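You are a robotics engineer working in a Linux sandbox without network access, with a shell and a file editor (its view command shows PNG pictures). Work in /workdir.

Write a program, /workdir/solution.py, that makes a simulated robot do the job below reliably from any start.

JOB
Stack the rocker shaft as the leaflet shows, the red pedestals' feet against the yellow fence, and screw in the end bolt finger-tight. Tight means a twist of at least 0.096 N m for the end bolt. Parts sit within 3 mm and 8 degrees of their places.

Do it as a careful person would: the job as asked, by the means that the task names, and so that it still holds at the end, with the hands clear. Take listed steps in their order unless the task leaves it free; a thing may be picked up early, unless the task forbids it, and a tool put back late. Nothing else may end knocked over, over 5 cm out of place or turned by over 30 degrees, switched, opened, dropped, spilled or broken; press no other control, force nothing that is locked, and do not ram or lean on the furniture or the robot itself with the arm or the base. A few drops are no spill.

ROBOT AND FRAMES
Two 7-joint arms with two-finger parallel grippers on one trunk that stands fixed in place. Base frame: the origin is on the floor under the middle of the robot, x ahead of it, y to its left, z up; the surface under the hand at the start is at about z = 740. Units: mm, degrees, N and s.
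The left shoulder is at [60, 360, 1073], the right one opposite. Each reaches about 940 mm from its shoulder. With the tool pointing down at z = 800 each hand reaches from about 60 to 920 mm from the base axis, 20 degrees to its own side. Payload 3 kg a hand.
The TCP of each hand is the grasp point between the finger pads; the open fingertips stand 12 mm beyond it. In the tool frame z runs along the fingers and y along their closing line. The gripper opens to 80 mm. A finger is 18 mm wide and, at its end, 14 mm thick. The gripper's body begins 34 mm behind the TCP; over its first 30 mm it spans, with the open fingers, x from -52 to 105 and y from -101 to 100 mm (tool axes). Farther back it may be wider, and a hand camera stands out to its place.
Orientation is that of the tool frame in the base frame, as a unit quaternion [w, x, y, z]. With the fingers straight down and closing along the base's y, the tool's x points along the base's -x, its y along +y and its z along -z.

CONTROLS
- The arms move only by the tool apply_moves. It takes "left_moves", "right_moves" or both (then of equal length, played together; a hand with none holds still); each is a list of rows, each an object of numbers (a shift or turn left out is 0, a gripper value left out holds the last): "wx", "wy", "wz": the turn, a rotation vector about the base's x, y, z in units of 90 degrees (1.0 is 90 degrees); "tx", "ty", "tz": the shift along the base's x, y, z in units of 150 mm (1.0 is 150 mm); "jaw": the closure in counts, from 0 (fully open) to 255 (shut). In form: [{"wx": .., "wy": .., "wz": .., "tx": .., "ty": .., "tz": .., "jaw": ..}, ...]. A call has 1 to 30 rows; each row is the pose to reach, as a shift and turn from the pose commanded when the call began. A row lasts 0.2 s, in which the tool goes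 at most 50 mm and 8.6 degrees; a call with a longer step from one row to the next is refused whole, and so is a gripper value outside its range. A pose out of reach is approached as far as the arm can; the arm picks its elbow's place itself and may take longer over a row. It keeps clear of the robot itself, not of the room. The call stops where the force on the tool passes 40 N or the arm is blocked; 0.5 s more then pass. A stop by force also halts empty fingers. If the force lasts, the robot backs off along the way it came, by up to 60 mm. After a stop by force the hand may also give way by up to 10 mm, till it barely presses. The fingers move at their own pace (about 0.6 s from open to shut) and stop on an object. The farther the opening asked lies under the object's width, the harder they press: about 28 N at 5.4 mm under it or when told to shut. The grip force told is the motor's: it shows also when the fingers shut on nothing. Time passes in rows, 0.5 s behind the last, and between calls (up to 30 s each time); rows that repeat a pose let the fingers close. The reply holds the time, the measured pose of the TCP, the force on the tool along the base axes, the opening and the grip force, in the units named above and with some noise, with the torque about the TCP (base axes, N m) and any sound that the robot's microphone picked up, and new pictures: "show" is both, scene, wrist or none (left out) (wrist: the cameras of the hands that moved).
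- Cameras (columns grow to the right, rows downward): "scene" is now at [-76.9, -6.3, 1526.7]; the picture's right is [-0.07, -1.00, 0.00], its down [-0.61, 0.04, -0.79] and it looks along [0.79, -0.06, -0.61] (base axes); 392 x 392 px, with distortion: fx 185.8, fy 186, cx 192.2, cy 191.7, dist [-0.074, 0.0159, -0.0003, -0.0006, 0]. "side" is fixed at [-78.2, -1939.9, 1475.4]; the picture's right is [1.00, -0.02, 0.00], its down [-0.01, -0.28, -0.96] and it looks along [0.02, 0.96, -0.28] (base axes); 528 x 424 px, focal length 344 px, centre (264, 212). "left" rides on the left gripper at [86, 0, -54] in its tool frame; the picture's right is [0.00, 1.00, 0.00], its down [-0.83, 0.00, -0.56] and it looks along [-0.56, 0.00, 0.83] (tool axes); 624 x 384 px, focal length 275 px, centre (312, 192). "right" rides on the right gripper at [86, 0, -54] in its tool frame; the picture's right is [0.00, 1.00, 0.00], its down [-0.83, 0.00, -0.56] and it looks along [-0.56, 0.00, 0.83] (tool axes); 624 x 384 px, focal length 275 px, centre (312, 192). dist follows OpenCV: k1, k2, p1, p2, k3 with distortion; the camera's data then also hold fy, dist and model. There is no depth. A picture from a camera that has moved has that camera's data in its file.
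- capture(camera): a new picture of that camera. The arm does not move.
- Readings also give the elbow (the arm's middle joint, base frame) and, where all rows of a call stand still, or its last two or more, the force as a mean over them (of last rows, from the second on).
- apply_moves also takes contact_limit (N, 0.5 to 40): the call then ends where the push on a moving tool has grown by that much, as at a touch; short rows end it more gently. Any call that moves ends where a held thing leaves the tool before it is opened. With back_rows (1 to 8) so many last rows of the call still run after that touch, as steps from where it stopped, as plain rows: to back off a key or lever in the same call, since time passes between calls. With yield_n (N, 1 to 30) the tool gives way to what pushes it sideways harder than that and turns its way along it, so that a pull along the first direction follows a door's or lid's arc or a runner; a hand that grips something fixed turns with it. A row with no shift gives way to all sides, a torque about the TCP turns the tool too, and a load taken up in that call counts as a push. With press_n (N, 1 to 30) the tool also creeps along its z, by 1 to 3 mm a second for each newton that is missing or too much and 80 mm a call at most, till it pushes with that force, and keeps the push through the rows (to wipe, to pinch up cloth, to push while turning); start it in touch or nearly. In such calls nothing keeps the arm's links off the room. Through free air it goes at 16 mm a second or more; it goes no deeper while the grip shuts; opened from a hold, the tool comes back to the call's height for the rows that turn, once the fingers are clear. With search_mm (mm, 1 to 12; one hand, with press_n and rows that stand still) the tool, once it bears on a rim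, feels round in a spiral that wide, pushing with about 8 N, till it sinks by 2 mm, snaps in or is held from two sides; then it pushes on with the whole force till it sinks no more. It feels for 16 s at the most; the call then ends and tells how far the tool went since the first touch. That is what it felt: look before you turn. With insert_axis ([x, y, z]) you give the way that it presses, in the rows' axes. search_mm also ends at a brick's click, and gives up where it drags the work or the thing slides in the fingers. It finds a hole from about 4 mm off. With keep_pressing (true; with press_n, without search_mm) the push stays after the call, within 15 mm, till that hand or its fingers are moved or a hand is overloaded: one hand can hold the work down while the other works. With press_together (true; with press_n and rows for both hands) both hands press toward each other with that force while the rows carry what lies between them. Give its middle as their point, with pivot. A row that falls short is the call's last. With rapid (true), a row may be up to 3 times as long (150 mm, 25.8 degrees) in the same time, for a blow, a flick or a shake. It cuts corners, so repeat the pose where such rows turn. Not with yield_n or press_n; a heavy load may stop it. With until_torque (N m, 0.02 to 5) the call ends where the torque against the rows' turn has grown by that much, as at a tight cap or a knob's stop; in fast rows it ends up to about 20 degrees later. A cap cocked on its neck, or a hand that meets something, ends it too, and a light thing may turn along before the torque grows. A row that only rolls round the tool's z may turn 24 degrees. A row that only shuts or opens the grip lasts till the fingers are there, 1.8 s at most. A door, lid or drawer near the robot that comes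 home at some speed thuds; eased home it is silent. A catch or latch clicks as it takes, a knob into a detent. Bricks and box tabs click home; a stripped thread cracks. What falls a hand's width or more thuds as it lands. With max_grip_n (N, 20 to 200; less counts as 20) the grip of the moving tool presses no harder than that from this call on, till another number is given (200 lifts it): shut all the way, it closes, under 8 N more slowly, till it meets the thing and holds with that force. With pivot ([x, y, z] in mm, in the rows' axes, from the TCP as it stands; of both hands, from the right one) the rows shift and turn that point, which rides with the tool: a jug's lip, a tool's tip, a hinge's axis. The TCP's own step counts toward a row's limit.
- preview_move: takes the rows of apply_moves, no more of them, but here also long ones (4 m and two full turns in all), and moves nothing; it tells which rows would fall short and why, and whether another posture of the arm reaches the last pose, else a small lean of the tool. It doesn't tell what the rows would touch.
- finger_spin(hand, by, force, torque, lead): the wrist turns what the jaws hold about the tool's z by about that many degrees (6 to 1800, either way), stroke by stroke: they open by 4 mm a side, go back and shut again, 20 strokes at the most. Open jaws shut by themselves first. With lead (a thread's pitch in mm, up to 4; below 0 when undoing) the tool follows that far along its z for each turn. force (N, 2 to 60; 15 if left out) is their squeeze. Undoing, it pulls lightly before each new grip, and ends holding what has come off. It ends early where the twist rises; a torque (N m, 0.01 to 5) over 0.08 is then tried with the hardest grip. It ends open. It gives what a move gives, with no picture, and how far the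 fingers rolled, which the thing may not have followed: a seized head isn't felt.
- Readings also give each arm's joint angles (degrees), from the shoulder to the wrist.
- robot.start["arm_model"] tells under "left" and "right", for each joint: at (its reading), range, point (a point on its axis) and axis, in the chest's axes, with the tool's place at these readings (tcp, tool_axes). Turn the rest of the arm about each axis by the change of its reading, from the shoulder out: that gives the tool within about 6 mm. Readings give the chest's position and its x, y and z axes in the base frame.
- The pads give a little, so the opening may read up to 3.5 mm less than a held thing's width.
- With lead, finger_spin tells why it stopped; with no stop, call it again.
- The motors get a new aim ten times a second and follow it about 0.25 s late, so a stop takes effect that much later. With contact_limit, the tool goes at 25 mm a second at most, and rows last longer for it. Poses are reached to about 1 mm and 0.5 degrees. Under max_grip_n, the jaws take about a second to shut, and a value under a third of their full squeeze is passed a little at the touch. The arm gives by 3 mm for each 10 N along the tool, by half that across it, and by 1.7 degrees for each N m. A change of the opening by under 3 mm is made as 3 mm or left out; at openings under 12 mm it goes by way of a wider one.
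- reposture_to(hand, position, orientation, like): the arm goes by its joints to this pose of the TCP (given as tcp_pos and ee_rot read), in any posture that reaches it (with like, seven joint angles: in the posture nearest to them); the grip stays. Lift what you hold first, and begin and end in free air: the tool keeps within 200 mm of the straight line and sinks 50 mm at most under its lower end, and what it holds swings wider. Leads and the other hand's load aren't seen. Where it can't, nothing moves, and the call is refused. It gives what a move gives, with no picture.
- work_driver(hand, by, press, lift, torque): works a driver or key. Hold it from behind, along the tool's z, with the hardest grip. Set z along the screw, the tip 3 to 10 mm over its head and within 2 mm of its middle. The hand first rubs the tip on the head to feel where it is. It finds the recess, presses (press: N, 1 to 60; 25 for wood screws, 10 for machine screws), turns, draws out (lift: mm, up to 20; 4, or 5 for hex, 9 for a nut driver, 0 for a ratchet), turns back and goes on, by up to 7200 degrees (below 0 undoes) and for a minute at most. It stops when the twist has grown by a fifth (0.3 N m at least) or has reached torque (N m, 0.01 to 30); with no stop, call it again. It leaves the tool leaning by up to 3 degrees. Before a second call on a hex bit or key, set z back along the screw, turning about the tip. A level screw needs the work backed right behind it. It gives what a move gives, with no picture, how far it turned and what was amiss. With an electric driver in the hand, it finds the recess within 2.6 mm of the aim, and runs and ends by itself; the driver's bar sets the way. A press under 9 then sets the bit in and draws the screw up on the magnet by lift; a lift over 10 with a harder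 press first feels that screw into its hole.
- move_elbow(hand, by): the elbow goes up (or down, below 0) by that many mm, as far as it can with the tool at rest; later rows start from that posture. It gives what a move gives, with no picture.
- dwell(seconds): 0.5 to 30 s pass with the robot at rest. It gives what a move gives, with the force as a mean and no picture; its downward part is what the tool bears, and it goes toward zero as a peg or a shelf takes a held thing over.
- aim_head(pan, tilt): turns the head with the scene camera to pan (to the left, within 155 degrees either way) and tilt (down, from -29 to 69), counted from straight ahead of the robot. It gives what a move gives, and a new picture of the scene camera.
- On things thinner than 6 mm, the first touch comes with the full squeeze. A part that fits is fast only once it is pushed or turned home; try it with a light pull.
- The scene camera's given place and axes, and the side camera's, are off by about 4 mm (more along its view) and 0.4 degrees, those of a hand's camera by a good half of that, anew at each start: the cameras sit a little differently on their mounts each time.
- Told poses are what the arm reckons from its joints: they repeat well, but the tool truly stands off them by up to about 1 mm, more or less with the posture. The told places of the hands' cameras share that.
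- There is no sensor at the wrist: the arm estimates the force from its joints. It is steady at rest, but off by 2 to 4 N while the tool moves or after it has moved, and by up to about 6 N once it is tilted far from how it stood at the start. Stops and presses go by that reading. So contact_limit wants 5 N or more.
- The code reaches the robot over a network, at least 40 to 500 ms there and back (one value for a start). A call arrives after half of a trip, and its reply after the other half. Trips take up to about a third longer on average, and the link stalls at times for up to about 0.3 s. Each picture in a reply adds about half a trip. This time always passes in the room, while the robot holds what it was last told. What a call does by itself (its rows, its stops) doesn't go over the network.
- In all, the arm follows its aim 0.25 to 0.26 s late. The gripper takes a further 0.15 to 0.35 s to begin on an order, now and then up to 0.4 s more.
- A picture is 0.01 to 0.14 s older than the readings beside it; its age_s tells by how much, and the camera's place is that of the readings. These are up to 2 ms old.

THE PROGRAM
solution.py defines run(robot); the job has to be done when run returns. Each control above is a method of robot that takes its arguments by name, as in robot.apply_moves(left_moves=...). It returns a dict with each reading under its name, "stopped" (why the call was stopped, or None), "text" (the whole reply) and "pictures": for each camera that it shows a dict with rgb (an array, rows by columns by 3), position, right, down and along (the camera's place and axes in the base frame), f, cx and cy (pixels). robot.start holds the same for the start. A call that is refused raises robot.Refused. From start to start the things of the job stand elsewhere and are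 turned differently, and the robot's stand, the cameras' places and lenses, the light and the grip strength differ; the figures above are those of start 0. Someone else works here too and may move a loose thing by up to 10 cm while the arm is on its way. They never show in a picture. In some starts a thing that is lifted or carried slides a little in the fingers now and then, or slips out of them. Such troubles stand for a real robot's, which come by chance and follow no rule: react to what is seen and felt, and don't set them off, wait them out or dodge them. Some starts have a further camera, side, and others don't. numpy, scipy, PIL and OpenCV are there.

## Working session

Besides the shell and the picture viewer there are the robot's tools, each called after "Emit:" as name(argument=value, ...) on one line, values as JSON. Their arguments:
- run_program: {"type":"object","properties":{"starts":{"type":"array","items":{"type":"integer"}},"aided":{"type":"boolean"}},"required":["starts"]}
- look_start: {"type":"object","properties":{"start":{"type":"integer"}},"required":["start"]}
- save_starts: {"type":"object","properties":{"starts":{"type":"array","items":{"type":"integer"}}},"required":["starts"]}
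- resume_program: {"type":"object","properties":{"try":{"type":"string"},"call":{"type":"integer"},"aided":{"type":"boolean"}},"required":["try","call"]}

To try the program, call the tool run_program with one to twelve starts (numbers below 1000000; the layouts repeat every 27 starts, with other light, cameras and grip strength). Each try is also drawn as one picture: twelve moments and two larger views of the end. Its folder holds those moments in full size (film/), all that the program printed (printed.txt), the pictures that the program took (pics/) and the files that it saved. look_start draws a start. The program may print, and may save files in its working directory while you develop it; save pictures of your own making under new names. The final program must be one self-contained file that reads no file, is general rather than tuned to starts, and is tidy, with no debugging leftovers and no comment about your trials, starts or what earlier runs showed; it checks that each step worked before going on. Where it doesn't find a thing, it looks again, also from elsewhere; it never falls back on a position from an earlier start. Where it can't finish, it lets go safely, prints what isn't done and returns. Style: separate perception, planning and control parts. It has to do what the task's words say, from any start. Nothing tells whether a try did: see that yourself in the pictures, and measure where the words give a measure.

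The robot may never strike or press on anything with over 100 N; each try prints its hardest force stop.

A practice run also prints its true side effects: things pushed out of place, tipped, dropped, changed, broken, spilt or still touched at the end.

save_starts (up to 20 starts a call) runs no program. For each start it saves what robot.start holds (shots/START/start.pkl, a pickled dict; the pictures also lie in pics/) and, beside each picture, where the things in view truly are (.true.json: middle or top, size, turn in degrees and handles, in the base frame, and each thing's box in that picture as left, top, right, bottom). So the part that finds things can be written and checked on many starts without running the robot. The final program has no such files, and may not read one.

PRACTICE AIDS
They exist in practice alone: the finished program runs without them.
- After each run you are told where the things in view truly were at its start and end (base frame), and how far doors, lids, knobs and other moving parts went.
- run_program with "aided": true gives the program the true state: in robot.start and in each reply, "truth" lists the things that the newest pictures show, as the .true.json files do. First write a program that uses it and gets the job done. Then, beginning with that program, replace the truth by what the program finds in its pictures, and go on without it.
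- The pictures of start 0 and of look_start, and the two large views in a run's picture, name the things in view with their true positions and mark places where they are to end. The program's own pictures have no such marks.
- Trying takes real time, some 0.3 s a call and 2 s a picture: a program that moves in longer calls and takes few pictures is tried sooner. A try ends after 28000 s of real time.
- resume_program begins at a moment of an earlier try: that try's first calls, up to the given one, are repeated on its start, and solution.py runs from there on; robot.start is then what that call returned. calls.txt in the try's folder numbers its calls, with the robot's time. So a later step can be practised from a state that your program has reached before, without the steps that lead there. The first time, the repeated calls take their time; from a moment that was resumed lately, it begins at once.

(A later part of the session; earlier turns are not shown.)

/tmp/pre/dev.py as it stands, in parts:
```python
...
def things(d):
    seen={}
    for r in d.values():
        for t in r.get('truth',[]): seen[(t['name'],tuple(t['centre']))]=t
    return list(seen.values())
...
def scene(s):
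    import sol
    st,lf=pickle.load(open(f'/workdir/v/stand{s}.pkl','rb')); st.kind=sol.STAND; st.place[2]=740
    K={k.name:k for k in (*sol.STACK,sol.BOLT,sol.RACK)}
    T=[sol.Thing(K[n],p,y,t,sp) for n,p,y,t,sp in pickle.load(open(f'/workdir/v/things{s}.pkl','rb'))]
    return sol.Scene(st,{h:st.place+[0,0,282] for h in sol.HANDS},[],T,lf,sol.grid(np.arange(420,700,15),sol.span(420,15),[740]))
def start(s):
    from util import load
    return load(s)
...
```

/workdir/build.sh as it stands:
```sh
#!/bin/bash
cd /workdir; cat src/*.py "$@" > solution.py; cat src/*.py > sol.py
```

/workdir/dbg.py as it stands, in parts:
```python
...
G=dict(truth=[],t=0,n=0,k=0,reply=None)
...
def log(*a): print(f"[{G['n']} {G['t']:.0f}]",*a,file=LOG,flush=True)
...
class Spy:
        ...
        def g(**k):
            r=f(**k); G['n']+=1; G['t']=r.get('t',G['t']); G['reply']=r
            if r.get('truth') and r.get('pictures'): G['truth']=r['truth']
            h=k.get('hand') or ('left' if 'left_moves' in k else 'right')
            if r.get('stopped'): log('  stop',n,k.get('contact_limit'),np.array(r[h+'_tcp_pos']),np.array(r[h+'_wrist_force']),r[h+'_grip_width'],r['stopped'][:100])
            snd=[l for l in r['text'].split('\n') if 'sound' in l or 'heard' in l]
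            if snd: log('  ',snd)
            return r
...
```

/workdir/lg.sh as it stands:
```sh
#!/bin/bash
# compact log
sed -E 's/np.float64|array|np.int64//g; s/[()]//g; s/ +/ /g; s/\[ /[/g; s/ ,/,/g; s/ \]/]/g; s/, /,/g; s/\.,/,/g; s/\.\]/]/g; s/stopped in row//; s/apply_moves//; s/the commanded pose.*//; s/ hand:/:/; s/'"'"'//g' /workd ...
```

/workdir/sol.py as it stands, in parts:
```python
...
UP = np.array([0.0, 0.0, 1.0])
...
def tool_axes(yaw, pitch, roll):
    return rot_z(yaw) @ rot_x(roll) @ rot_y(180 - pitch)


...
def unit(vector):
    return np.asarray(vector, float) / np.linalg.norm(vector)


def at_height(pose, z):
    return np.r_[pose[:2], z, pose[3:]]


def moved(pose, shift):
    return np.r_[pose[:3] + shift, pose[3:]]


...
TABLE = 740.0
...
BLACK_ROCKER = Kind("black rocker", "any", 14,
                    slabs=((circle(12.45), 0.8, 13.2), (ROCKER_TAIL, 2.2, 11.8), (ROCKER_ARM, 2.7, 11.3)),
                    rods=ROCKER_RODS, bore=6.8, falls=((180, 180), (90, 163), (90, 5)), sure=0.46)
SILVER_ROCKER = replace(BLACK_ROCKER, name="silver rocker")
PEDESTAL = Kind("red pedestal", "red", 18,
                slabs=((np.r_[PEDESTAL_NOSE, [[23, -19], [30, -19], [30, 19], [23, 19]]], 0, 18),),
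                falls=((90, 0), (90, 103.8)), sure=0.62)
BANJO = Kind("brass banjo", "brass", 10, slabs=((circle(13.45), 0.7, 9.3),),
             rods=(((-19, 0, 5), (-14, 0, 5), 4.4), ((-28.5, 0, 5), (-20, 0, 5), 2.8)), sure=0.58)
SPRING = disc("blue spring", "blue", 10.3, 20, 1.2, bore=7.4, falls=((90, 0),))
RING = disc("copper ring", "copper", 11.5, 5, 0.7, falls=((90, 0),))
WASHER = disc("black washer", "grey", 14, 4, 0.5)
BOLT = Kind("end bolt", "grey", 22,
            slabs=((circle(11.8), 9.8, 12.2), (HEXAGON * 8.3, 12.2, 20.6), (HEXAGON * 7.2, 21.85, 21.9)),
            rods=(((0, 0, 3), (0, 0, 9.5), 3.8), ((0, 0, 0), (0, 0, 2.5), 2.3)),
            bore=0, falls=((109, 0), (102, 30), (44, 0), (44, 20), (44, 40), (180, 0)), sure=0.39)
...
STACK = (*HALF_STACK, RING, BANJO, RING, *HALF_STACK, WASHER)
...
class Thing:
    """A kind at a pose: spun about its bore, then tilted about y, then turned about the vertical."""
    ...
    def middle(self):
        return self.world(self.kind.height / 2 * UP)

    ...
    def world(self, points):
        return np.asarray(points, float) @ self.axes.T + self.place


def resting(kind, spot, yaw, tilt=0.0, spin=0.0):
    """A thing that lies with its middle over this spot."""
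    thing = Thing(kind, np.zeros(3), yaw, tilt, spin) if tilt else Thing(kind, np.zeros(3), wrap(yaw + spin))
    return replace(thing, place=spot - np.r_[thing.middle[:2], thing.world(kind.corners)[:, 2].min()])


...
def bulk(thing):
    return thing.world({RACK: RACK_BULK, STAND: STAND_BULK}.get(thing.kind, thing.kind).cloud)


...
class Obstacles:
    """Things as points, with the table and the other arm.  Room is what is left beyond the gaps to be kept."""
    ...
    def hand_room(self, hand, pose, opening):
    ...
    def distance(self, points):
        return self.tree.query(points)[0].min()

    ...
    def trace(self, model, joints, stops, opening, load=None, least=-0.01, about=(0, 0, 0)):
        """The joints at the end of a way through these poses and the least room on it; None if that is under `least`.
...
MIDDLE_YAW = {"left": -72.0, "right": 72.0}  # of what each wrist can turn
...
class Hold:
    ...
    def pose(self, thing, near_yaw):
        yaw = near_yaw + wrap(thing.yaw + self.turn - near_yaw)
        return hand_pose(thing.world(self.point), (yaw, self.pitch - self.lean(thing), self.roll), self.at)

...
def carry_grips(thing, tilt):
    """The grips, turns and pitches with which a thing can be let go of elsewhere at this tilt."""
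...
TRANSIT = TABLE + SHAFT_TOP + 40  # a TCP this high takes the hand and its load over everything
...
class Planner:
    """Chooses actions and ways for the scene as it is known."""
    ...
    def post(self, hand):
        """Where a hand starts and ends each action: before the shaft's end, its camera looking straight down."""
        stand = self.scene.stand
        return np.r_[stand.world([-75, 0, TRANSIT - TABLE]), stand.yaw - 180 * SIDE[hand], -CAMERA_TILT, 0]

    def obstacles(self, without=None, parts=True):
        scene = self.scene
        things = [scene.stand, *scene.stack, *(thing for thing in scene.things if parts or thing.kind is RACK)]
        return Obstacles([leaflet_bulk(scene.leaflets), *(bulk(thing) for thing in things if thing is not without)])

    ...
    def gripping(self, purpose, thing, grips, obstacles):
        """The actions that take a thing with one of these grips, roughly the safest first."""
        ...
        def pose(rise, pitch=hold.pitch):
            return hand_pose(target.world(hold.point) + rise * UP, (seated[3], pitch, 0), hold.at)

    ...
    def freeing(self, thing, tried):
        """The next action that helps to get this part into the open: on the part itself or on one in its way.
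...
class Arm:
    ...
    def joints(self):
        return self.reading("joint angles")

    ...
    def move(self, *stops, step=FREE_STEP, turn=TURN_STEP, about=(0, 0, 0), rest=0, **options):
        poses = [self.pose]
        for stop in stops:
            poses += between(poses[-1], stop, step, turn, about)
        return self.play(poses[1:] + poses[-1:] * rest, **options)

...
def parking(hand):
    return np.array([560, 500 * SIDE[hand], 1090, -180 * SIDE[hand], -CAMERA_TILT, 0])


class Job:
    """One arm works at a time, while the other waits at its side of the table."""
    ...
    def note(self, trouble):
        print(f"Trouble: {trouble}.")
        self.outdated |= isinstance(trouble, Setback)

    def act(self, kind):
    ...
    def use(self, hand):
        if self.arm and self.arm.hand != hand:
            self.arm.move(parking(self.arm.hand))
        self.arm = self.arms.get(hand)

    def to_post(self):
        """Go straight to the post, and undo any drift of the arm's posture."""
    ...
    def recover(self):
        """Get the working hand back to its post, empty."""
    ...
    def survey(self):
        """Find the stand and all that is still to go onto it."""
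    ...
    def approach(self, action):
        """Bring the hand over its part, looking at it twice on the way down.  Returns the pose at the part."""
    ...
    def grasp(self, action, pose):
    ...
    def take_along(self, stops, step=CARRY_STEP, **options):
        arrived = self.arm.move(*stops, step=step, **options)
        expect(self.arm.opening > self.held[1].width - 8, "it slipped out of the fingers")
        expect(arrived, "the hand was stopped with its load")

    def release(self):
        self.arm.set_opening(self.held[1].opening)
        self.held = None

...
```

```bash
cd /workdir; cat > x_plate.py <<'E'
import re as _re
PLANS=[[(RING,(0,-50)),(SILVER_ROCKER,(-48,10))],
       [(BANJO,(-5,48)),(PEDESTAL,(-5,-62))],
       [(WASHER,(-46,-20)),(BLACK_ROCKER,(0,52))],
       [(SPRING,(0,48)),(BOLT,(-10,-48))],
       [(PEDESTAL,(0,-48)),(RING,(-63,10))],
       [(BLACK_ROCKER,(-62,0)),(WASHER,(0,50))],
       [(SILVER_ROCKER,(0,-50)),(SPRING,(-46,0))],
       [(BANJO,(-64,-10)),(PEDESTAL,(-10,50))]]
def drop(job,kind,xy):
    P=job.planner; st=job.scene.stand
    for t in job.scene.things:
        if t.kind is not kind or not t.upright: continue
        for pitch in (20,-24,0):
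          for a in islice(P.gripping('carry',t,[g for g in carry_grips(t,0) if g[2]==pitch],P.obstacles(t)),3):
            h=a.hand; post=P.post(h); ob=P.obstacles(t)
            for z in (3,10,20,40,70):
              for yaw in range(0,360,20):
                tg=resting(kind,st.world([*xy,10+z]),yaw); pose=a.hold.pose(tg,MIDDLE_YAW[h]); load=(bulk(tg)-pose[:3])@tool_axes(*pose[3:])
                if ob.hand_room(h,pose,a.hold.opening)<-2 or ob.distance(bulk(tg))<2: continue
                out=unit(np.r_[xy,0.])*50; up=moved(pose,out+30*UP); way=[post,at_height(up,TRANSIT),up,pose]
                if not ob.trace(P.models[h],P.joints[h],way,a.hold.opening,least=-2): continue
                job.use(h); job.to_post(); job.grasp(a,job.approach(a)); job.take_along(a.way[::-1]); job.take_along(way[1:])
                job.release(); job.arm.move(moved(pose,22*UP+out/3),step=10); job.arm.move(way[1],rest=1,look=True); job.arm.move(post); job.to_post()
                job.scene.things.append(resting(kind,st.world([*xy,10]),yaw)); log('DROPPED',kind.name,xy,z,pose); return
    log('NOT DROPPED',kind.name)
def near_plate(job,t): return np.abs(t.middle-job.scene.stand.place)[:2].max()<82 and t.middle[0]<job.scene.stand.place[0]+50
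def run(robot):
    robot=Spy(robot); s=int(_re.findall(r'start(\d+)',os.getcwd())[0])
    try:
        job=Job(robot)
        for hand, arm in job.arms.items(): arm.move(np.r_[parking(hand)[:2], 1120, arm.pose[3:]], parking(hand))
        job.survey()
        for k in PLANS[s%8]:
            try: drop(job,*k)
            except ChangeOfPlan as e: job.note(e); job.recover()
        job.outdated=True; st=job.scene.stand; z=774; fake=[]
        for k in STACK[:12]: fake.append(bulk(Thing(k,np.r_[st.place[:2],z],st.yaw))); z+=k.height
        _ob=Planner.obstacles
        Planner.obstacles=lambda self,*a,**k: Obstacles([_ob(self,*a,**k).points,*fake])
        def nxt(self,kind):
            F=[t for t in self.scene.parts if near_plate(job,t)]
            return next(filter(None,(self.freeing(t,[]) for t in F)),None)
        globals()['_na']=nxt
        for _ in range(14):
            try:
                if G['t']>800: break
                if job.outdated:
                    job.survey(); log('FOUND',[(t.kind.name,t.middle-st.place,round(t.yaw),t.tilt) for t in job.scene.parts if near_plate(job,t) or t.floor!=TABLE and t.kind not in (RING,WASHER)])
                    log('TRUTH',[(t['name'],np.array(t['centre'])-st.place,t['yaw'],t['tilt']) for t in G['truth'] if np.abs(np.array(t['centre'])-st.place)[:2].max()<85]); continue
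                if not any(near_plate(job,t) for t in job.scene.parts): break
                job.act(SPRING)
            except ChangeOfPlan as e: job.note(e); job.recover()
        log('END',[(t.kind.name,t.middle-st.place,t.tilt) for t in job.scene.parts if near_plate(job,t)])
    except Exception: log(traceback.format_exc())
E
./build.sh dbg.py x_plate.py
```

```text
(no output)
```

Emit:
run_program(starts=[16,1,10,3,12,5,22,7], aided=true)

```text
start 16: the program ran to its end; ended at 491 s after 148 calls; force stops 1, the hardest at 40 N; side effects: none; picture: runs/043_start16/film.png
truly, at the start (base frame, mm): exhaust rocker middle [402.0, 125.0, 747.0], turned 41.0 degrees; rocker pedestal middle [635.0, -117.0, 749.0], turned -14.0 degrees; intake rocker middle [560.0, -22.0, 747.0], turned 164.0 degrees; spacer spring middle [571.0, -414.0, 750.0], turned 46.0 degrees; intake rocker middle [556.0, 255.0, 747.0], turned -73.0 degrees; rocker pedestal middle [555.0, -120.0, 749.0], turned 11.0 degrees; exhaust rocker middle [541.0, 90.0, 747.0], turned -116.0 degrees; copper ring middle [462.0, -80.0, 766.0], turned -109.0 degrees; oil feed banjo middle [417.0, -294.0, 745.0], turned -131.0 degrees; copper ring middle [443.0, -126.0, 766.0], turned -118.0 degrees; exhaust rocker middle [682.0, 106.0, 747.0], turned -40.0 degrees; rocker pedestal middle [712.0, -129.0, 749.0], turned -68.0 degrees; intake rocker middle [627.0, 191.0, 747.0], turned -82.0 degrees; spacer spring middle [791.0, -263.0, 750.0], turned 123.0 degrees; intake rocker middle [748.0, -7.0, 747.0], turned 130.0 degrees; rocker pedestal middle [710.0, -282.0, 749.0], turned 78.0 degrees
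truly, at the end (base frame, mm): exhaust rocker middle [402.0, 125.0, 747.0], turned 41.0 degrees; rocker pedestal middle [589.0, -184.0, 749.0], turned -8.0 degrees; intake rocker middle [560.0, -22.0, 747.0], turned 164.0 degrees; spacer spring middle [571.0, -414.0, 750.0], turned 46.0 degrees; intake rocker middle [556.0, 255.0, 747.0], turned -73.0 degrees; rocker pedestal middle [555.0, -120.0, 749.0], turned 11.0 degrees; exhaust rocker middle [541.0, 90.0, 747.0], turned -116.0 degrees; copper ring middle [660.0, -51.0, 754.0], turned -167.0 degrees; oil feed banjo middle [417.0, -294.0, 745.0], turned -131.0 degrees; copper ring middle [443.0, -126.0, 766.0], turned -118.0 degrees; exhaust rocker middle [682.0, 106.0, 747.0], turned -40.0 degrees; rocker pedestal middle [638.0, -270.0, 749.0], turned -69.0 degrees; intake rocker middle [494.0, 181.0, 747.0], turned 176.0 degrees; spacer spring middle [791.0, -263.0, 750.0], turned 123.0 degrees; intake rocker middle [748.0, -7.0, 747.0], turned 130.0 degrees; rocker pedestal middle [710.0, -282.0, 749.0], turned 78.0 degrees

start 1: the program ran to its end; ended at 829 s after 248 calls; force stops 0; side effects: none; picture: runs/043_start1/film.png
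truly, at the start (base frame, mm): exhaust rocker middle [520.0, 139.0, 747.0], turned -175.0 degrees; rocker pedestal middle [715.0, -206.0, 749.0], turned -130.0 degrees; intake rocker middle [600.0, 65.0, 747.0], turned 70.0 degrees; spacer spring middle [668.0, -131.0, 750.0], turned -108.0 degrees; intake rocker middle [639.0, 178.0, 747.0], turned -50.0 degrees; rocker pedestal middle [712.0, -281.0, 749.0], turned 176.0 degrees; exhaust rocker middle [706.0, 81.0, 747.0], turned 150.0 degrees; copper ring middle [563.0, -68.0, 766.0], turned -78.0 degrees; oil feed banjo middle [688.0, -430.0, 745.0], turned 94.0 degrees; copper ring middle [571.0, -118.0, 766.0], turned -87.0 degrees; exhaust rocker middle [795.0, 63.0, 747.0], turned -65.0 degrees; rocker pedestal middle [857.0, -125.0, 749.0], turned -30.0 degrees; intake rocker middle [711.0, 211.0, 747.0], turned -92.0 degrees; spacer spring middle [794.0, -198.0, 750.0], turned 117.0 degrees; intake rocker middle [877.0, -33.0, 747.0], turned 60.0 degrees; rocker pedestal middle [793.0, -282.0, 749.0], turned -64.0 degrees
truly, at the end (base frame, mm): exhaust rocker middle [520.0, 139.0, 747.0], turned -175.0 degrees; rocker pedestal middle [629.0, -367.0, 749.0], turned -132.0 degrees; intake rocker middle [600.0, 65.0, 747.0], turned 70.0 degrees; spacer spring middle [668.0, -131.0, 750.0], turned -108.0 degrees; intake rocker middle [639.0, 178.0, 747.0], turned -50.0 degrees; rocker pedestal middle [705.0, -275.0, 749.0], turned 97.0 degrees; exhaust rocker middle [630.0, -32.0, 747.0], turned 170.0 degrees; copper ring middle [563.0, -68.0, 766.0], turned -78.0 degrees; oil feed banjo middle [745.0, 49.0, 745.0], turned -90.0 degrees; copper ring middle [571.0, -118.0, 766.0], turned -87.0 degrees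; exhaust rocker middle [795.0, 63.0, 747.0], turned -65.0 degrees; rocker pedestal middle [857.0, -125.0, 749.0], turned -30.0 degrees; intake rocker middle [711.0, 211.0, 747.0], turned -92.0 degrees; spacer spring middle [794.0, -198.0, 750.0], turned 117.0 degrees; intake rocker middle [877.0, -33.0, 747.0], turned 60.0 degrees; rocker pedestal middle [793.0, -282.0, 749.0], turned -64.0 degrees

start 10: the program ran to its end; ended at 123 s after 31 calls; force stops 1, the hardest at 40 N; side effects: shaft washer is still touched; picture: runs/043_start10/film.png
truly, at the start (base frame, mm): exhaust rocker middle [548.0, 284.0, 747.0], turned -63.0 degrees; rocker pedestal middle [688.0, -36.0, 749.0], turned -117.0 degrees; intake rocker middle [527.0, 141.0, 747.0], turned -115.0 degrees; spacer spring middle [725.0, -265.0, 750.0], turned 64.0 degrees; intake rocker middle [645.0, 287.0, 747.0], turned -95.0 degrees; rocker pedestal middle [713.0, -170.0, 749.0], turned -147.0 degrees; exhaust rocker middle [642.0, 167.0, 747.0], turned 151.0 degrees; copper ring middle [605.0, -52.0, 766.0], turned -86.0 degrees; oil feed banjo middle [522.0, -80.0, 745.0], turned 42.0 degrees; copper ring middle [606.0, -102.0, 766.0], turned -95.0 degrees; exhaust rocker middle [742.0, 181.0, 747.0], turned 130.0 degrees; rocker pedestal middle [815.0, -11.0, 749.0], turned 9.0 degrees; intake rocker middle [713.0, 312.0, 747.0], turned -94.0 degrees; spacer spring middle [576.0, 13.0, 750.0], turned -123.0 degrees; intake rocker middle [827.0, 119.0, 747.0], turned -116.0 degrees; rocker pedestal middle [785.0, -88.0, 749.0], turned 87.0 degrees
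truly, at the end (base frame, mm): exhaust rocker middle [548.0, 284.0, 747.0], turned -63.0 degrees; rocker pedestal middle [688.0, -36.0, 749.0], turned -117.0 degrees; intake rocker middle [527.0, 141.0, 747.0], turned -115.0 degrees; spacer spring middle [725.0, -265.0, 750.0], turned 64.0 degrees; intake rocker middle [645.0, 287.0, 747.0], turned -95.0 degrees; rocker pedestal middle [713.0, -170.0, 749.0], turned -147.0 degrees; exhaust rocker middle [642.0, 167.0, 747.0], turned 151.0 degrees; copper ring middle [605.0, -52.0, 766.0], turned -86.0 degrees; oil feed banjo middle [522.0, -80.0, 745.0], turned 42.0 degrees; copper ring middle [606.0, -102.0, 766.0], turned -95.0 degrees; exhaust rocker middle [742.0, 181.0, 747.0], turned 130.0 degrees; rocker pedestal middle [815.0, -11.0, 749.0], turned 9.0 degrees; intake rocker middle [713.0, 312.0, 747.0], turned -94.0 degrees; spacer spring middle [576.0, 13.0, 750.0], turned -123.0 degrees; intake rocker middle [827.0, 119.0, 747.0], turned -116.0 degrees; rocker pedestal middle [785.0, -88.0, 749.0], turned 87.0 degrees

start 3: the simulator could not run this start; take another

start 12: the simulator could not run this start; take another

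start 5: the simulator could not run this start; take another

start 22: the program ran to its end; ended at 186 s after 57 calls; force stops 0; side effects: none; picture: runs/043_start22/film.png
truly, at the start (base frame, mm): exhaust rocker middle [508.0, 251.0, 747.0], turned 120.0 degrees; rocker pedestal middle [662.0, -17.0, 749.0], turned -100.0 degrees; intake rocker middle [563.0, 125.0, 747.0], turned 143.0 degrees; spacer spring middle [768.0, -205.0, 750.0], turned -153.0 degrees; intake rocker middle [580.0, 369.0, 747.0], turned 72.0 degrees; rocker pedestal middle [583.0, 7.0, 749.0], turned -93.0 degrees; exhaust rocker middle [608.0, 214.0, 747.0], turned -116.0 degrees; copper ring middle [490.0, 48.0, 766.0], turned -78.0 degrees; oil feed banjo middle [565.0, -265.0, 745.0], turned -55.0 degrees; copper ring middle [497.0, -1.0, 766.0], turned -87.0 degrees; exhaust rocker middle [686.0, 236.0, 747.0], turned -62.0 degrees; rocker pedestal middle [734.0, 20.0, 749.0], turned -111.0 degrees; intake rocker middle [656.0, 351.0, 747.0], turned -14.0 degrees; spacer spring middle [789.0, 8.0, 750.0], turned -176.0 degrees; intake rocker middle [768.0, 148.0, 747.0], turned -117.0 degrees; rocker pedestal middle [705.0, -134.0, 749.0], turned -84.0 degrees
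truly, at the end (base frame, mm): exhaust rocker middle [508.0, 251.0, 747.0], turned 120.0 degrees; rocker pedestal middle [662.0, -17.0, 749.0], turned -100.0 degrees; intake rocker middle [518.0, 197.0, 747.0], turned 165.0 degrees; spacer spring middle [768.0, -205.0, 750.0], turned -153.0 degrees; intake rocker middle [580.0, 369.0, 747.0], turned 72.0 degrees; rocker pedestal middle [583.0, 7.0, 749.0], turned -93.0 degrees; exhaust rocker middle [608.0, 214.0, 747.0], turned -116.0 degrees; copper ring middle [490.0, 48.0, 766.0], turned -78.0 degrees; oil feed banjo middle [565.0, -265.0, 745.0], turned -55.0 degrees; copper ring middle [497.0, -1.0, 766.0], turned -87.0 degrees; exhaust rocker middle [686.0, 236.0, 747.0], turned -62.0 degrees; rocker pedestal middle [734.0, 20.0, 749.0], turned -111.0 degrees; intake rocker middle [656.0, 351.0, 747.0], turned -14.0 degrees; spacer spring middle [789.0, 8.0, 750.0], turned -176.0 degrees; intake rocker middle [768.0, 148.0, 747.0], turned -117.0 degrees; rocker pedestal middle [705.0, -134.0, 749.0], turned -84.0 degrees

start 7: the program ran to its end; ended at 426 s after 114 calls; force stops 0; side effects: none; picture: runs/043_start7/film.png
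truly, at the start (base frame, mm): exhaust rocker middle [588.0, 154.0, 747.0], turned -105.0 degrees; rocker pedestal middle [730.0, -197.0, 749.0], turned 1.0 degrees; intake rocker middle [550.0, -41.0, 747.0], turned 134.0 degrees; spacer spring middle [704.0, -475.0, 750.0], turned -168.0 degrees; intake rocker middle [574.0, 62.0, 747.0], turned -81.0 degrees; rocker pedestal middle [624.0, -277.0, 749.0], turned -168.0 degrees; exhaust rocker middle [670.0, 0.0, 747.0], turned -50.0 degrees; copper ring middle [491.0, -161.0, 766.0], turned -86.0 degrees; oil feed banjo middle [634.0, -86.0, 745.0], turned -176.0 degrees; copper ring middle [492.0, -211.0, 766.0], turned -95.0 degrees; exhaust rocker middle [746.0, 34.0, 747.0], turned -86.0 degrees; rocker pedestal middle [793.0, -276.0, 749.0], turned -165.0 degrees; intake rocker middle [666.0, 133.0, 747.0], turned -93.0 degrees; spacer spring middle [805.0, -204.0, 750.0], turned 47.0 degrees; intake rocker middle [821.0, -59.0, 747.0], turned -85.0 degrees; rocker pedestal middle [661.0, -377.0, 749.0], turned 56.0 degrees
truly, at the end (base frame, mm): exhaust rocker middle [588.0, 154.0, 747.0], turned -105.0 degrees; rocker pedestal middle [730.0, -197.0, 749.0], turned 1.0 degrees; intake rocker middle [550.0, -41.0, 747.0], turned 134.0 degrees; spacer spring middle [704.0, -475.0, 750.0], turned -168.0 degrees; intake rocker middle [574.0, 62.0, 747.0], turned -81.0 degrees; rocker pedestal middle [692.0, -48.0, 761.0], turned 70.0 degrees; exhaust rocker middle [670.0, 0.0, 747.0], turned -50.0 degrees; copper ring middle [491.0, -161.0, 766.0], turned -86.0 degrees; oil feed banjo middle [611.0, -154.0, 745.0], turned -173.0 degrees; copper ring middle [492.0, -211.0, 766.0], turned -95.0 degrees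; exhaust rocker middle [746.0, 34.0, 747.0], turned -86.0 degrees; rocker pedestal middle [793.0, -276.0, 749.0], turned -165.0 degrees; intake rocker middle [666.0, 133.0, 747.0], turned -93.0 degrees; rocker pedestal middle [661.0, -377.0, 749.0], turned 56.0 degrees; exhaust rocker middle [792.0, 165.0, 747.0], turned 1.0 degrees; thrust washer middle [492.0, -261.0, 766.0], turned -84.0 degrees
```

```bash
cd /workdir; for s in 16 1 10 22 7; do echo "=== $s"; ./lg.sh 043_start$s | grep -E "DROPPED|FOUND|TRUTH|ACTION|PRINT|END|Error|stop" | cut -c1-200 | tail -25; done
```

```text
=== 16
[33 112] DROPPED copper ring 0,-50 10 [659.1 -52. 767.7 60. 20. 0]
[48 153] PRINT Trouble: the hand was stopped with its load.
[49 157] PRINT Trouble: the way back is blocked.
[54 173] stop  5 [497.1 179.5 755.8] [-0.7 -1.1 0.7] 24.3  8 left: the force on the tool changed by as much as was asked; the commanded p
[77 219] FOUND [copper ring,[0.3,-49.5,12.5],-180,0.0]
[77 219] TRUTH [copper ring,[-0.2,-50.6,14],-167.0,0]
[77 219] ACTION 0 blue spring drag,right,red pedestal,[693.4,-161.1,769,174.5,0,0],room 26,open 15,[625,-281.5,740],0.0 595s
[86 263] stop  5 [694.5 -162.6 770.3] [-0.7 -0.3 3.3] 15.1  16 right: the force on the tool changed by as much as was asked; the commanded
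[87 265] stop  20 [675.1 -198.3 770] [1.6 -1. 1.1] 15.1  11 right: the force on the tool passed its limit at 40 N the readings are fro
[91 271] ACTION 0 blue spring drag,right,red pedestal,[654.7,-135.3,769,-70.4,0,0],room 18,open 8,[554,-275,740],0.0 413s
[97 319] PRINT Trouble: the fingertip didnt land on it.
[118 381] FOUND [copper ring,[0.3,-50,12.5],-180,0.0]
[118 381] TRUTH [copper ring,[-0.2,-50.6,14],-167.0,0]
[118 381] ACTION 0 blue spring drag,right,red pedestal,[704,-181.6,769,-90.4,0,0],room 30,open 8,[606.5,-314.5,740],0.0 656s
[126 434] stop  5 [704.2 -181.6 770.3] [2.6 -1. 0.5] 8.4  18 right: the force on the tool changed by as much as was asked; the commanded
[130 444] PRINT Trouble: the red pedestal isnt where it was left.
[148 491] FOUND []
[148 491] TRUTH [copper ring,[-0.2,-50.6,14],-167.0,0]
[148 491] END []
=== 1
[114 403] ACTION 0 blue spring drag,right,red pedestal,[738.8,-162,769,216.7,0,0],room 18,open 0,[678,-272.5,740],0.0 1s
[119 418] PRINT Trouble: the fingertip didnt land on it.
[136 463] FOUND [red pedestal,[-1.8,-71.7,9],-165,0.0,brass banjo,[-4.5,48,15],2,0.0]
[136 463] TRUTH [rocker pedestal,[-10.3,-69.7,18],109.0,22,oil feed banjo,[-12.3,48.3,17],-89.0,0]
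[136 463] ACTION 0 blue spring drag,right,red pedestal,[682.5,-140.4,769,-85.7,-0,-0],room 19,open 80,[708.5,-272,740],0.0 42s
[147 522] stop  5 [683. -140.3 776.1] [-0.2 0.7 4.5] 79.6  13 right: the force on the tool changed by as much as was asked; the commanded
[148 524] stop  9 [682.9 -140.7 775.7] [1.6 -0.9 4.8] 79.6  5 right: the force on the tool changed by as much as was asked; the commanded 
[149 526] stop  13 [683.5 -140.4 775.8] [-0.6 0.5 5.2] 79.4  6 right: the force on the tool changed by as much as was asked; the commanded 
[153 536] PRINT Trouble: the red pedestal isnt where it was left.
[174 589] FOUND [red pedestal,[1.2,-79.7,9],-176,0.0,brass banjo,[-4.5,47.5,15],0,0.0]
[174 589] TRUTH [rocker pedestal,[-7.3,-79.7,9],94.0,0,oil feed banjo,[-12.3,48.3,17],-89.0,0]
[174 589] ACTION 0 blue spring drag,right,red pedestal,[688.6,-121.6,769,69.6,0,0],room 23,open 80,[711.5,-280,740],0.0 232s
[184 643] stop  5 [688.5 -119.8 769.8] [0.8 1.3 3.5] 80.0  19 right: the force on the tool changed by as much as was asked; the commanded
[190 661] ACTION 0 blue spring drag,right,black rocker,[679.5,103.9,762.8,36,0,0],room 30,open 0,[630,-43.5,740],0.0 554s
[195 706] stop  5 [677.9 104.9 762.8] [0.2 1.7 3.4] 0.0  19 right: the force on the tool changed by as much as was asked; the commanded
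[203 728] ACTION 0 blue spring drag,left,brass banjo,[775.5,38,775.1,-213.7,-56.6,-2.8],room 6,open 80,[755.8,57.2,740],0.0 3s
[213 760] stop  5 [774. 37.9 778.1] [1.3 0.3 -0.2] 80.0  16 left: the force on the tool changed by as much as was asked; the commanded 
[216 764] stop  5 [773.8 50.3 778.3] [1.1 0.1 -1.5] 80.0  5 left: the force on the tool changed by as much as was asked; the commanded p
[219 768] stop  5 [774. 62.9 777] [1.4 0.8 -0.9] 80.0  6 left: the force on the tool changed by as much as was asked; the commanded p
[222 773] stop  5 [774. 74.4 765.7] [0.9 1.1 1.3] 80.0  11 left: the force on the tool changed by as much as was asked; the commanded 
[225 778] stop  5 [773.9 86.5 765.6] [1.5 0.5 0.9] 80.0  4 left: the force on the tool changed by as much as was asked; the commanded p
[228 781] PRINT Trouble: the brass banjo isnt where it was left.
[248 828] FOUND []
[248 828] TRUTH []
[248 828] END []
=== 10
[29 99] stop  None [656.3 25.1 766.9] [-1.5 1.1 0.4] 26.9  6 right: the force on the tool passed its limit at 40 N the readings are from
[29 99] PRINT Trouble: the hand was stopped with its load.
 expectarrived,"the hand was stopped with its load"
<run_path>.Setback: the hand was stopped with its load
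=== 22
[27 102] PRINT Trouble: the fingers didnt close on it.
[40 140] PRINT Trouble: the blue spring needs another approach.
[57 186] FOUND []
[57 186] TRUTH [rocker pedestal,[74.1,-79.5,9],-111.0,0]
[57 186] END []
=== 7
[15 57] NOT DROPPED brass banjo
[37 134] DROPPED red pedestal -10,50 3 [679.1 -43. 773. -20. 20. 0]
[70 240] FOUND [brass banjo,[-75,6.5,5],-87,0.0]
[70 240] TRUTH [rocker pedestal,[-17.5,52.5,21],70.0,0,oil feed banjo,[-75.5,14.5,5],-176.0,0]
[70 240] ACTION 0 blue spring drag,right,brass banjo,[611.7,-91.8,760.3,214.7,0,-0],room 14,open 0,[584.5,-244,740],0.0 51s
[79 290] stop  5 [612.1 -91.9 762.2] [0.6 1.2 0.5] 0.0  17 right: the force on the tool changed by as much as was asked; the commanded
[83 301] PRINT Trouble: the brass banjo isnt where it was left.
[114 426] FOUND []
[114 426] TRUTH [rocker pedestal,[-17.5,52.5,21],70.0,0]
[114 426] END []
```

```bash
cd /workdir; ls runs | tail -12; for s in 3 12 5; do echo "=== $s"; ls -la runs/043_start$s | head -20; tail -5 runs/043_start$s/log.txt | cut -c1-250; done; cat x_plate.py
```

```text
042_start290
042_start293
042_start294
042_start295
043_start1
043_start10
043_start12
043_start16
043_start22
043_start3
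043_start5
043_start7
=== 3
total 18508
drwxr-xr-x   4 agent agent    4096 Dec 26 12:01 .
drwxr-xr-x 133 agent agent    4096 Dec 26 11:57 ..
drwxr-xr-x   2 agent agent    4096 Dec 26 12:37 .link
-rw-r--r--   1 agent agent 7227629 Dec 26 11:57 001_survey.pkl
-rw-r--r--   1 agent agent  722759 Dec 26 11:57 002_table.pkl
-rw-r--r--   1 agent agent 1445154 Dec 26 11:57 003_table.pkl
-rw-r--r--   1 agent agent  722756 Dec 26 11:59 004_table.pkl
-rw-r--r--   1 agent agent 1445151 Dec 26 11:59 005_table.pkl
-rw-r--r--   1 agent agent 7227629 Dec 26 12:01 006_survey.pkl
-rw-r--r--   1 agent agent    1369 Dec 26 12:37 log.txt
drwxr-xr-x   2 agent agent    4096 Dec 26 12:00 pics
-rw-r--r--   1 agent agent       0 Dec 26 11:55 printed.txt
-rw-r--r--   1 agent agent  127055 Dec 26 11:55 solution.py
[47 149] DROPPED end bolt (-10, -48) 3 [700.1 -51.4 778.5  90.   20.    0. ]
[62 184] SURVEY#6 True 20 [710.2  -0.3 740. ] -0.1 {'left': array([ 710. ,   -0.2, 1022.1]), 'right': array([ 710.4,   -0.5, 1022.5])} [('end bolt', array([707., -93., 740.]), 0.0)]
[62 184] FOUND [('blue spring', array([-1.4, 49. , 20. ]), -180, 0.0)]
[62 184] TRUTH [('spacer spring', array([-1.2, 48.3, 22. ]), 34.0, 0)]
[62 184] ACTION 0 blue spring ('drag', 'right', 'silver rocker', array([602.5,  48.1, 762.8,  11.6,  -0. ,   0. ]), 'room 30', 'open 80', (array([ 571., -119.,  740.]), 0.0)) 905s
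=== 12
total 20632
drwxr-xr-x   4 agent agent    4096 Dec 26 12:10 .
drwxr-xr-x 133 agent agent    4096 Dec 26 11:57 ..
drwxr-xr-x   2 agent agent    4096 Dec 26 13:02 .link
-rw-r--r--   1 agent agent 7227634 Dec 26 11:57 001_survey.pkl
-rw-r--r--   1 agent agent  722760 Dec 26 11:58 002_table.pkl
-rw-r--r--   1 agent agent 1445155 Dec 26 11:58 003_table.pkl
-rw-r--r--   1 agent agent  722738 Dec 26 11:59 004_table.pkl
-rw-r--r--   1 agent agent 1445154 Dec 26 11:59 005_table.pkl
-rw-r--r--   1 agent agent 7227632 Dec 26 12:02 006_survey.pkl
-rw-r--r--   1 agent agent  722759 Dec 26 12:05 007_table.pkl
-rw-r--r--   1 agent agent  722752 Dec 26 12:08 008_table.pkl
-rw-r--r--   1 agent agent  722752 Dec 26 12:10 009_table.pkl
-rw-r--r--   1 agent agent    2741 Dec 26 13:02 log.txt
drwxr-xr-x   2 agent agent    4096 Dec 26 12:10 pics
-rw-r--r--   1 agent agent       0 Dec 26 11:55 printed.txt
-rw-r--r--   1 agent agent  127055 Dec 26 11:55 solution.py
[69 281] PRINT Trouble: the copper ring needs another approach.
[71 286] ACTION 0 blue spring ('drag', 'right', 'copper ring', array([567.4, -41.6, 774.2, -17.8,  -0. ,  -0. ]), 'room 22', 'open 80', (array([ 510. , -143.4,  751.6]), 90)) 38s
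[73 325]   table#9 copper ring 1 s0.73 (array([597. ,   7.3, 740. ]), -180, 0.0) moved [  7.    0.8 -11.6] err (array([4. , 0.3, 3. ]), np.float64(-44.9), 40)
[73 325] PRINT Trouble: the copper ring needs another approach.
[75 335] ACTION 0 blue spring ('drag', 'right', 'red pedestal', array([672.4, -90.2, 781.7, 225.8, -27.8,   0. ]), 'room 10', 'open 80', (array([ 662.3, -109.4,  740. ]), 0.0)) 1784s
=== 5
total 18508
drwxr-xr-x   4 agent agent    4096 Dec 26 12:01 .
drwxr-xr-x 133 agent agent    4096 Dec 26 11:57 ..
drwxr-xr-x   2 agent agent    4096 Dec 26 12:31 .link
-rw-r--r--   1 agent agent 7227635 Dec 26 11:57 001_survey.pkl
-rw-r--r--   1 agent agent  722759 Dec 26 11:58 002_table.pkl
-rw-r--r--   1 agent agent 1445153 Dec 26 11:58 003_table.pkl
-rw-r--r--   1 agent agent  722737 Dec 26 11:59 004_table.pkl
-rw-r--r--   1 agent agent 1445152 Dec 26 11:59 005_table.pkl
-rw-r--r--   1 agent agent 7227635 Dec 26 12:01 006_survey.pkl
-rw-r--r--   1 agent agent    1691 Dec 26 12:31 log.txt
drwxr-xr-x   2 agent agent    4096 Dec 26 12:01 pics
-rw-r--r--   1 agent agent       0 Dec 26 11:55 printed.txt
-rw-r--r--   1 agent agent  127055 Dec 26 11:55 solution.py
[47 166] DROPPED black washer (0, 50) 3 [ 661.3  -47.9  763.5 -120.    20.     0. ]
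[62 207] SURVEY#6 True 20 [ 660.  -100.5  740. ] 0.2 {'left': array([ 659.7, -100.7, 1021.7]), 'right': array([ 660.2, -100.4, 1022. ])} [('end bolt', array([ 553.5, -436.5,  740. ]), 0.0), ('blue spring', array([ 416.2, -372.5,  750.4]), 90)]
[62 207] FOUND [('black rocker', array([-81.,  -7.,   7.]), -177, 0.0), ('black rocker', array([-77. ,  69.5,   7. ]), -6, 0.0), ('black washer', array([ 0.8, 50. , 12. ]), -180, 0.0)]
[62 207] TRUTH [('exhaust rocker', array([-80. ,  64.5,   7. ]), -98.0, 0), ('exhaust rocker', array([-80. ,  -2.5,   7. ]), 94.0, 0)]
[62 207] ACTION 0 blue spring ('drag', 'left', 'silver rocker', array([516. ,  97.8, 764.2,  51.9,   0. ,   0. ]), 'room 30', 'open 80', (array([473. , 199.5, 740. ]), 0.0)) 716s
import re as _re
PLANS=[[(RING,(0,-50)),(SILVER_ROCKER,(-48,10))],
       [(BANJO,(-5,48)),(PEDESTAL,(-5,-62))],
       [(WASHER,(-46,-20)),(BLACK_ROCKER,(0,52))],
       [(SPRING,(0,48)),(BOLT,(-10,-48))],
       [(PEDESTAL,(0,-48)),(RING,(-63,10))],
       [(BLACK_ROCKER,(-62,0)),(WASHER,(0,50))],
       [(SILVER_ROCKER,(0,-50)),(SPRING,(-46,0))],
       [(BANJO,(-64,-10)),(PEDESTAL,(-10,50))]]
def drop(job,kind,xy):
    P=job.planner; st=job.scene.stand
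    for t in job.scene.things:
        if t.kind is not kind or not t.upright: continue
        for pitch in (20,-24,0):
          for a in islice(P.gripping('carry',t,[g for g in carry_grips(t,0) if g[2]==pitch],P.obstacles(t)),3):
            h=a.hand; post=P.post(h); ob=P.obstacles(t)
            for z in (3,10,20,40,70):
              for yaw in range(0,360,20):
                tg=resting(kind,st.world([*xy,10+z]),yaw); pose=a.hold.pose(tg,MIDDLE_YAW[h]); load=(bulk(tg)-pose[:3])@tool_axes(*pose[3:])
                if ob.hand_room(h,pose,a.hold.opening)<-2 or ob.distance(bulk(tg))<2: continue
                out=unit(np.r_[xy,0.])*50; up=moved(pose,out+30*UP); way=[post,at_height(up,TRANSIT),up,pose]
                if not ob.trace(P.models[h],P.joints[h],way,a.hold.opening,least=-2): continue
                job.use(h); job.to_post(); job.grasp(a,job.approach(a)); job.take_along(a.way[::-1]); job.take_along(way[1:])
                job.release(); job.arm.move(moved(pose,22*UP+out/3),step=10); job.arm.move(way[1],rest=1,look=True); job.arm.move(post); job.to_post()
                job.scene.things.append(resting(kind,st.world([*xy,10]),yaw)); log('DROPPED',kind.name,xy,z,pose); return
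    log('NOT DROPPED',kind.name)
def near_plate(job,t): return np.abs(t.middle-job.scene.stand.place)[:2].max()<82 and t.middle[0]<job.scene.stand.place[0]+50
def run(robot):
    robot=Spy(robot); s=int(_re.findall(r'start(\d+)',os.getcwd())[0])
    try:
        job=Job(robot)
        for hand, arm in job.arms.items(): arm.move(np.r_[parking(hand)[:2], 1120, arm.pose[3:]], parking(hand))
        job.survey()
        for k in PLANS[s%8]:
            try: drop(job,*k)
            except ChangeOfPlan as e: job.note(e); job.recover()
        job.outdated=True; st=job.scene.stand; z=774; fake=[]
        for k in STACK[:12]: fake.append(bulk(Thing(k,np.r_[st.place[:2],z],st.yaw))); z+=k.height
        _ob=Planner.obstacles
        Planner.obstacles=lambda self,*a,**k: Obstacles([_ob(self,*a,**k).points,*fake])
        def nxt(self,kind):
            F=[t for t in self.scene.parts if near_plate(job,t)]
            return next(filter(None,(self.freeing(t,[]) for t in F)),None)
        globals()['_na']=nxt
        for _ in range(14):
            try:
                if G['t']>800: break
                if job.outdated:
                    job.survey(); log('FOUND',[(t.kind.name,t.middle-st.place,round(t.yaw),t.tilt) for t in job.scene.parts if near_plate(job,t) or t.floor!=TABLE and t.kind not in (RING,WASHER)])
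                    log('TRUTH',[(t['name'],np.array(t['centre'])-st.place,t['yaw'],t['tilt']) for t in G['truth'] if np.abs(np.array(t['centre'])-st.place)[:2].max()<85]); continue
                if not any(near_plate(job,t) for t in job.scene.parts): break
                job.act(SPRING)
            except ChangeOfPlan as e: job.note(e); job.recover()
        log('END',[(t.kind.name,t.middle-st.place,t.tilt) for t in job.scene.parts if near_plate(job,t)])
    except Exception: log(traceback.format_exc())
```

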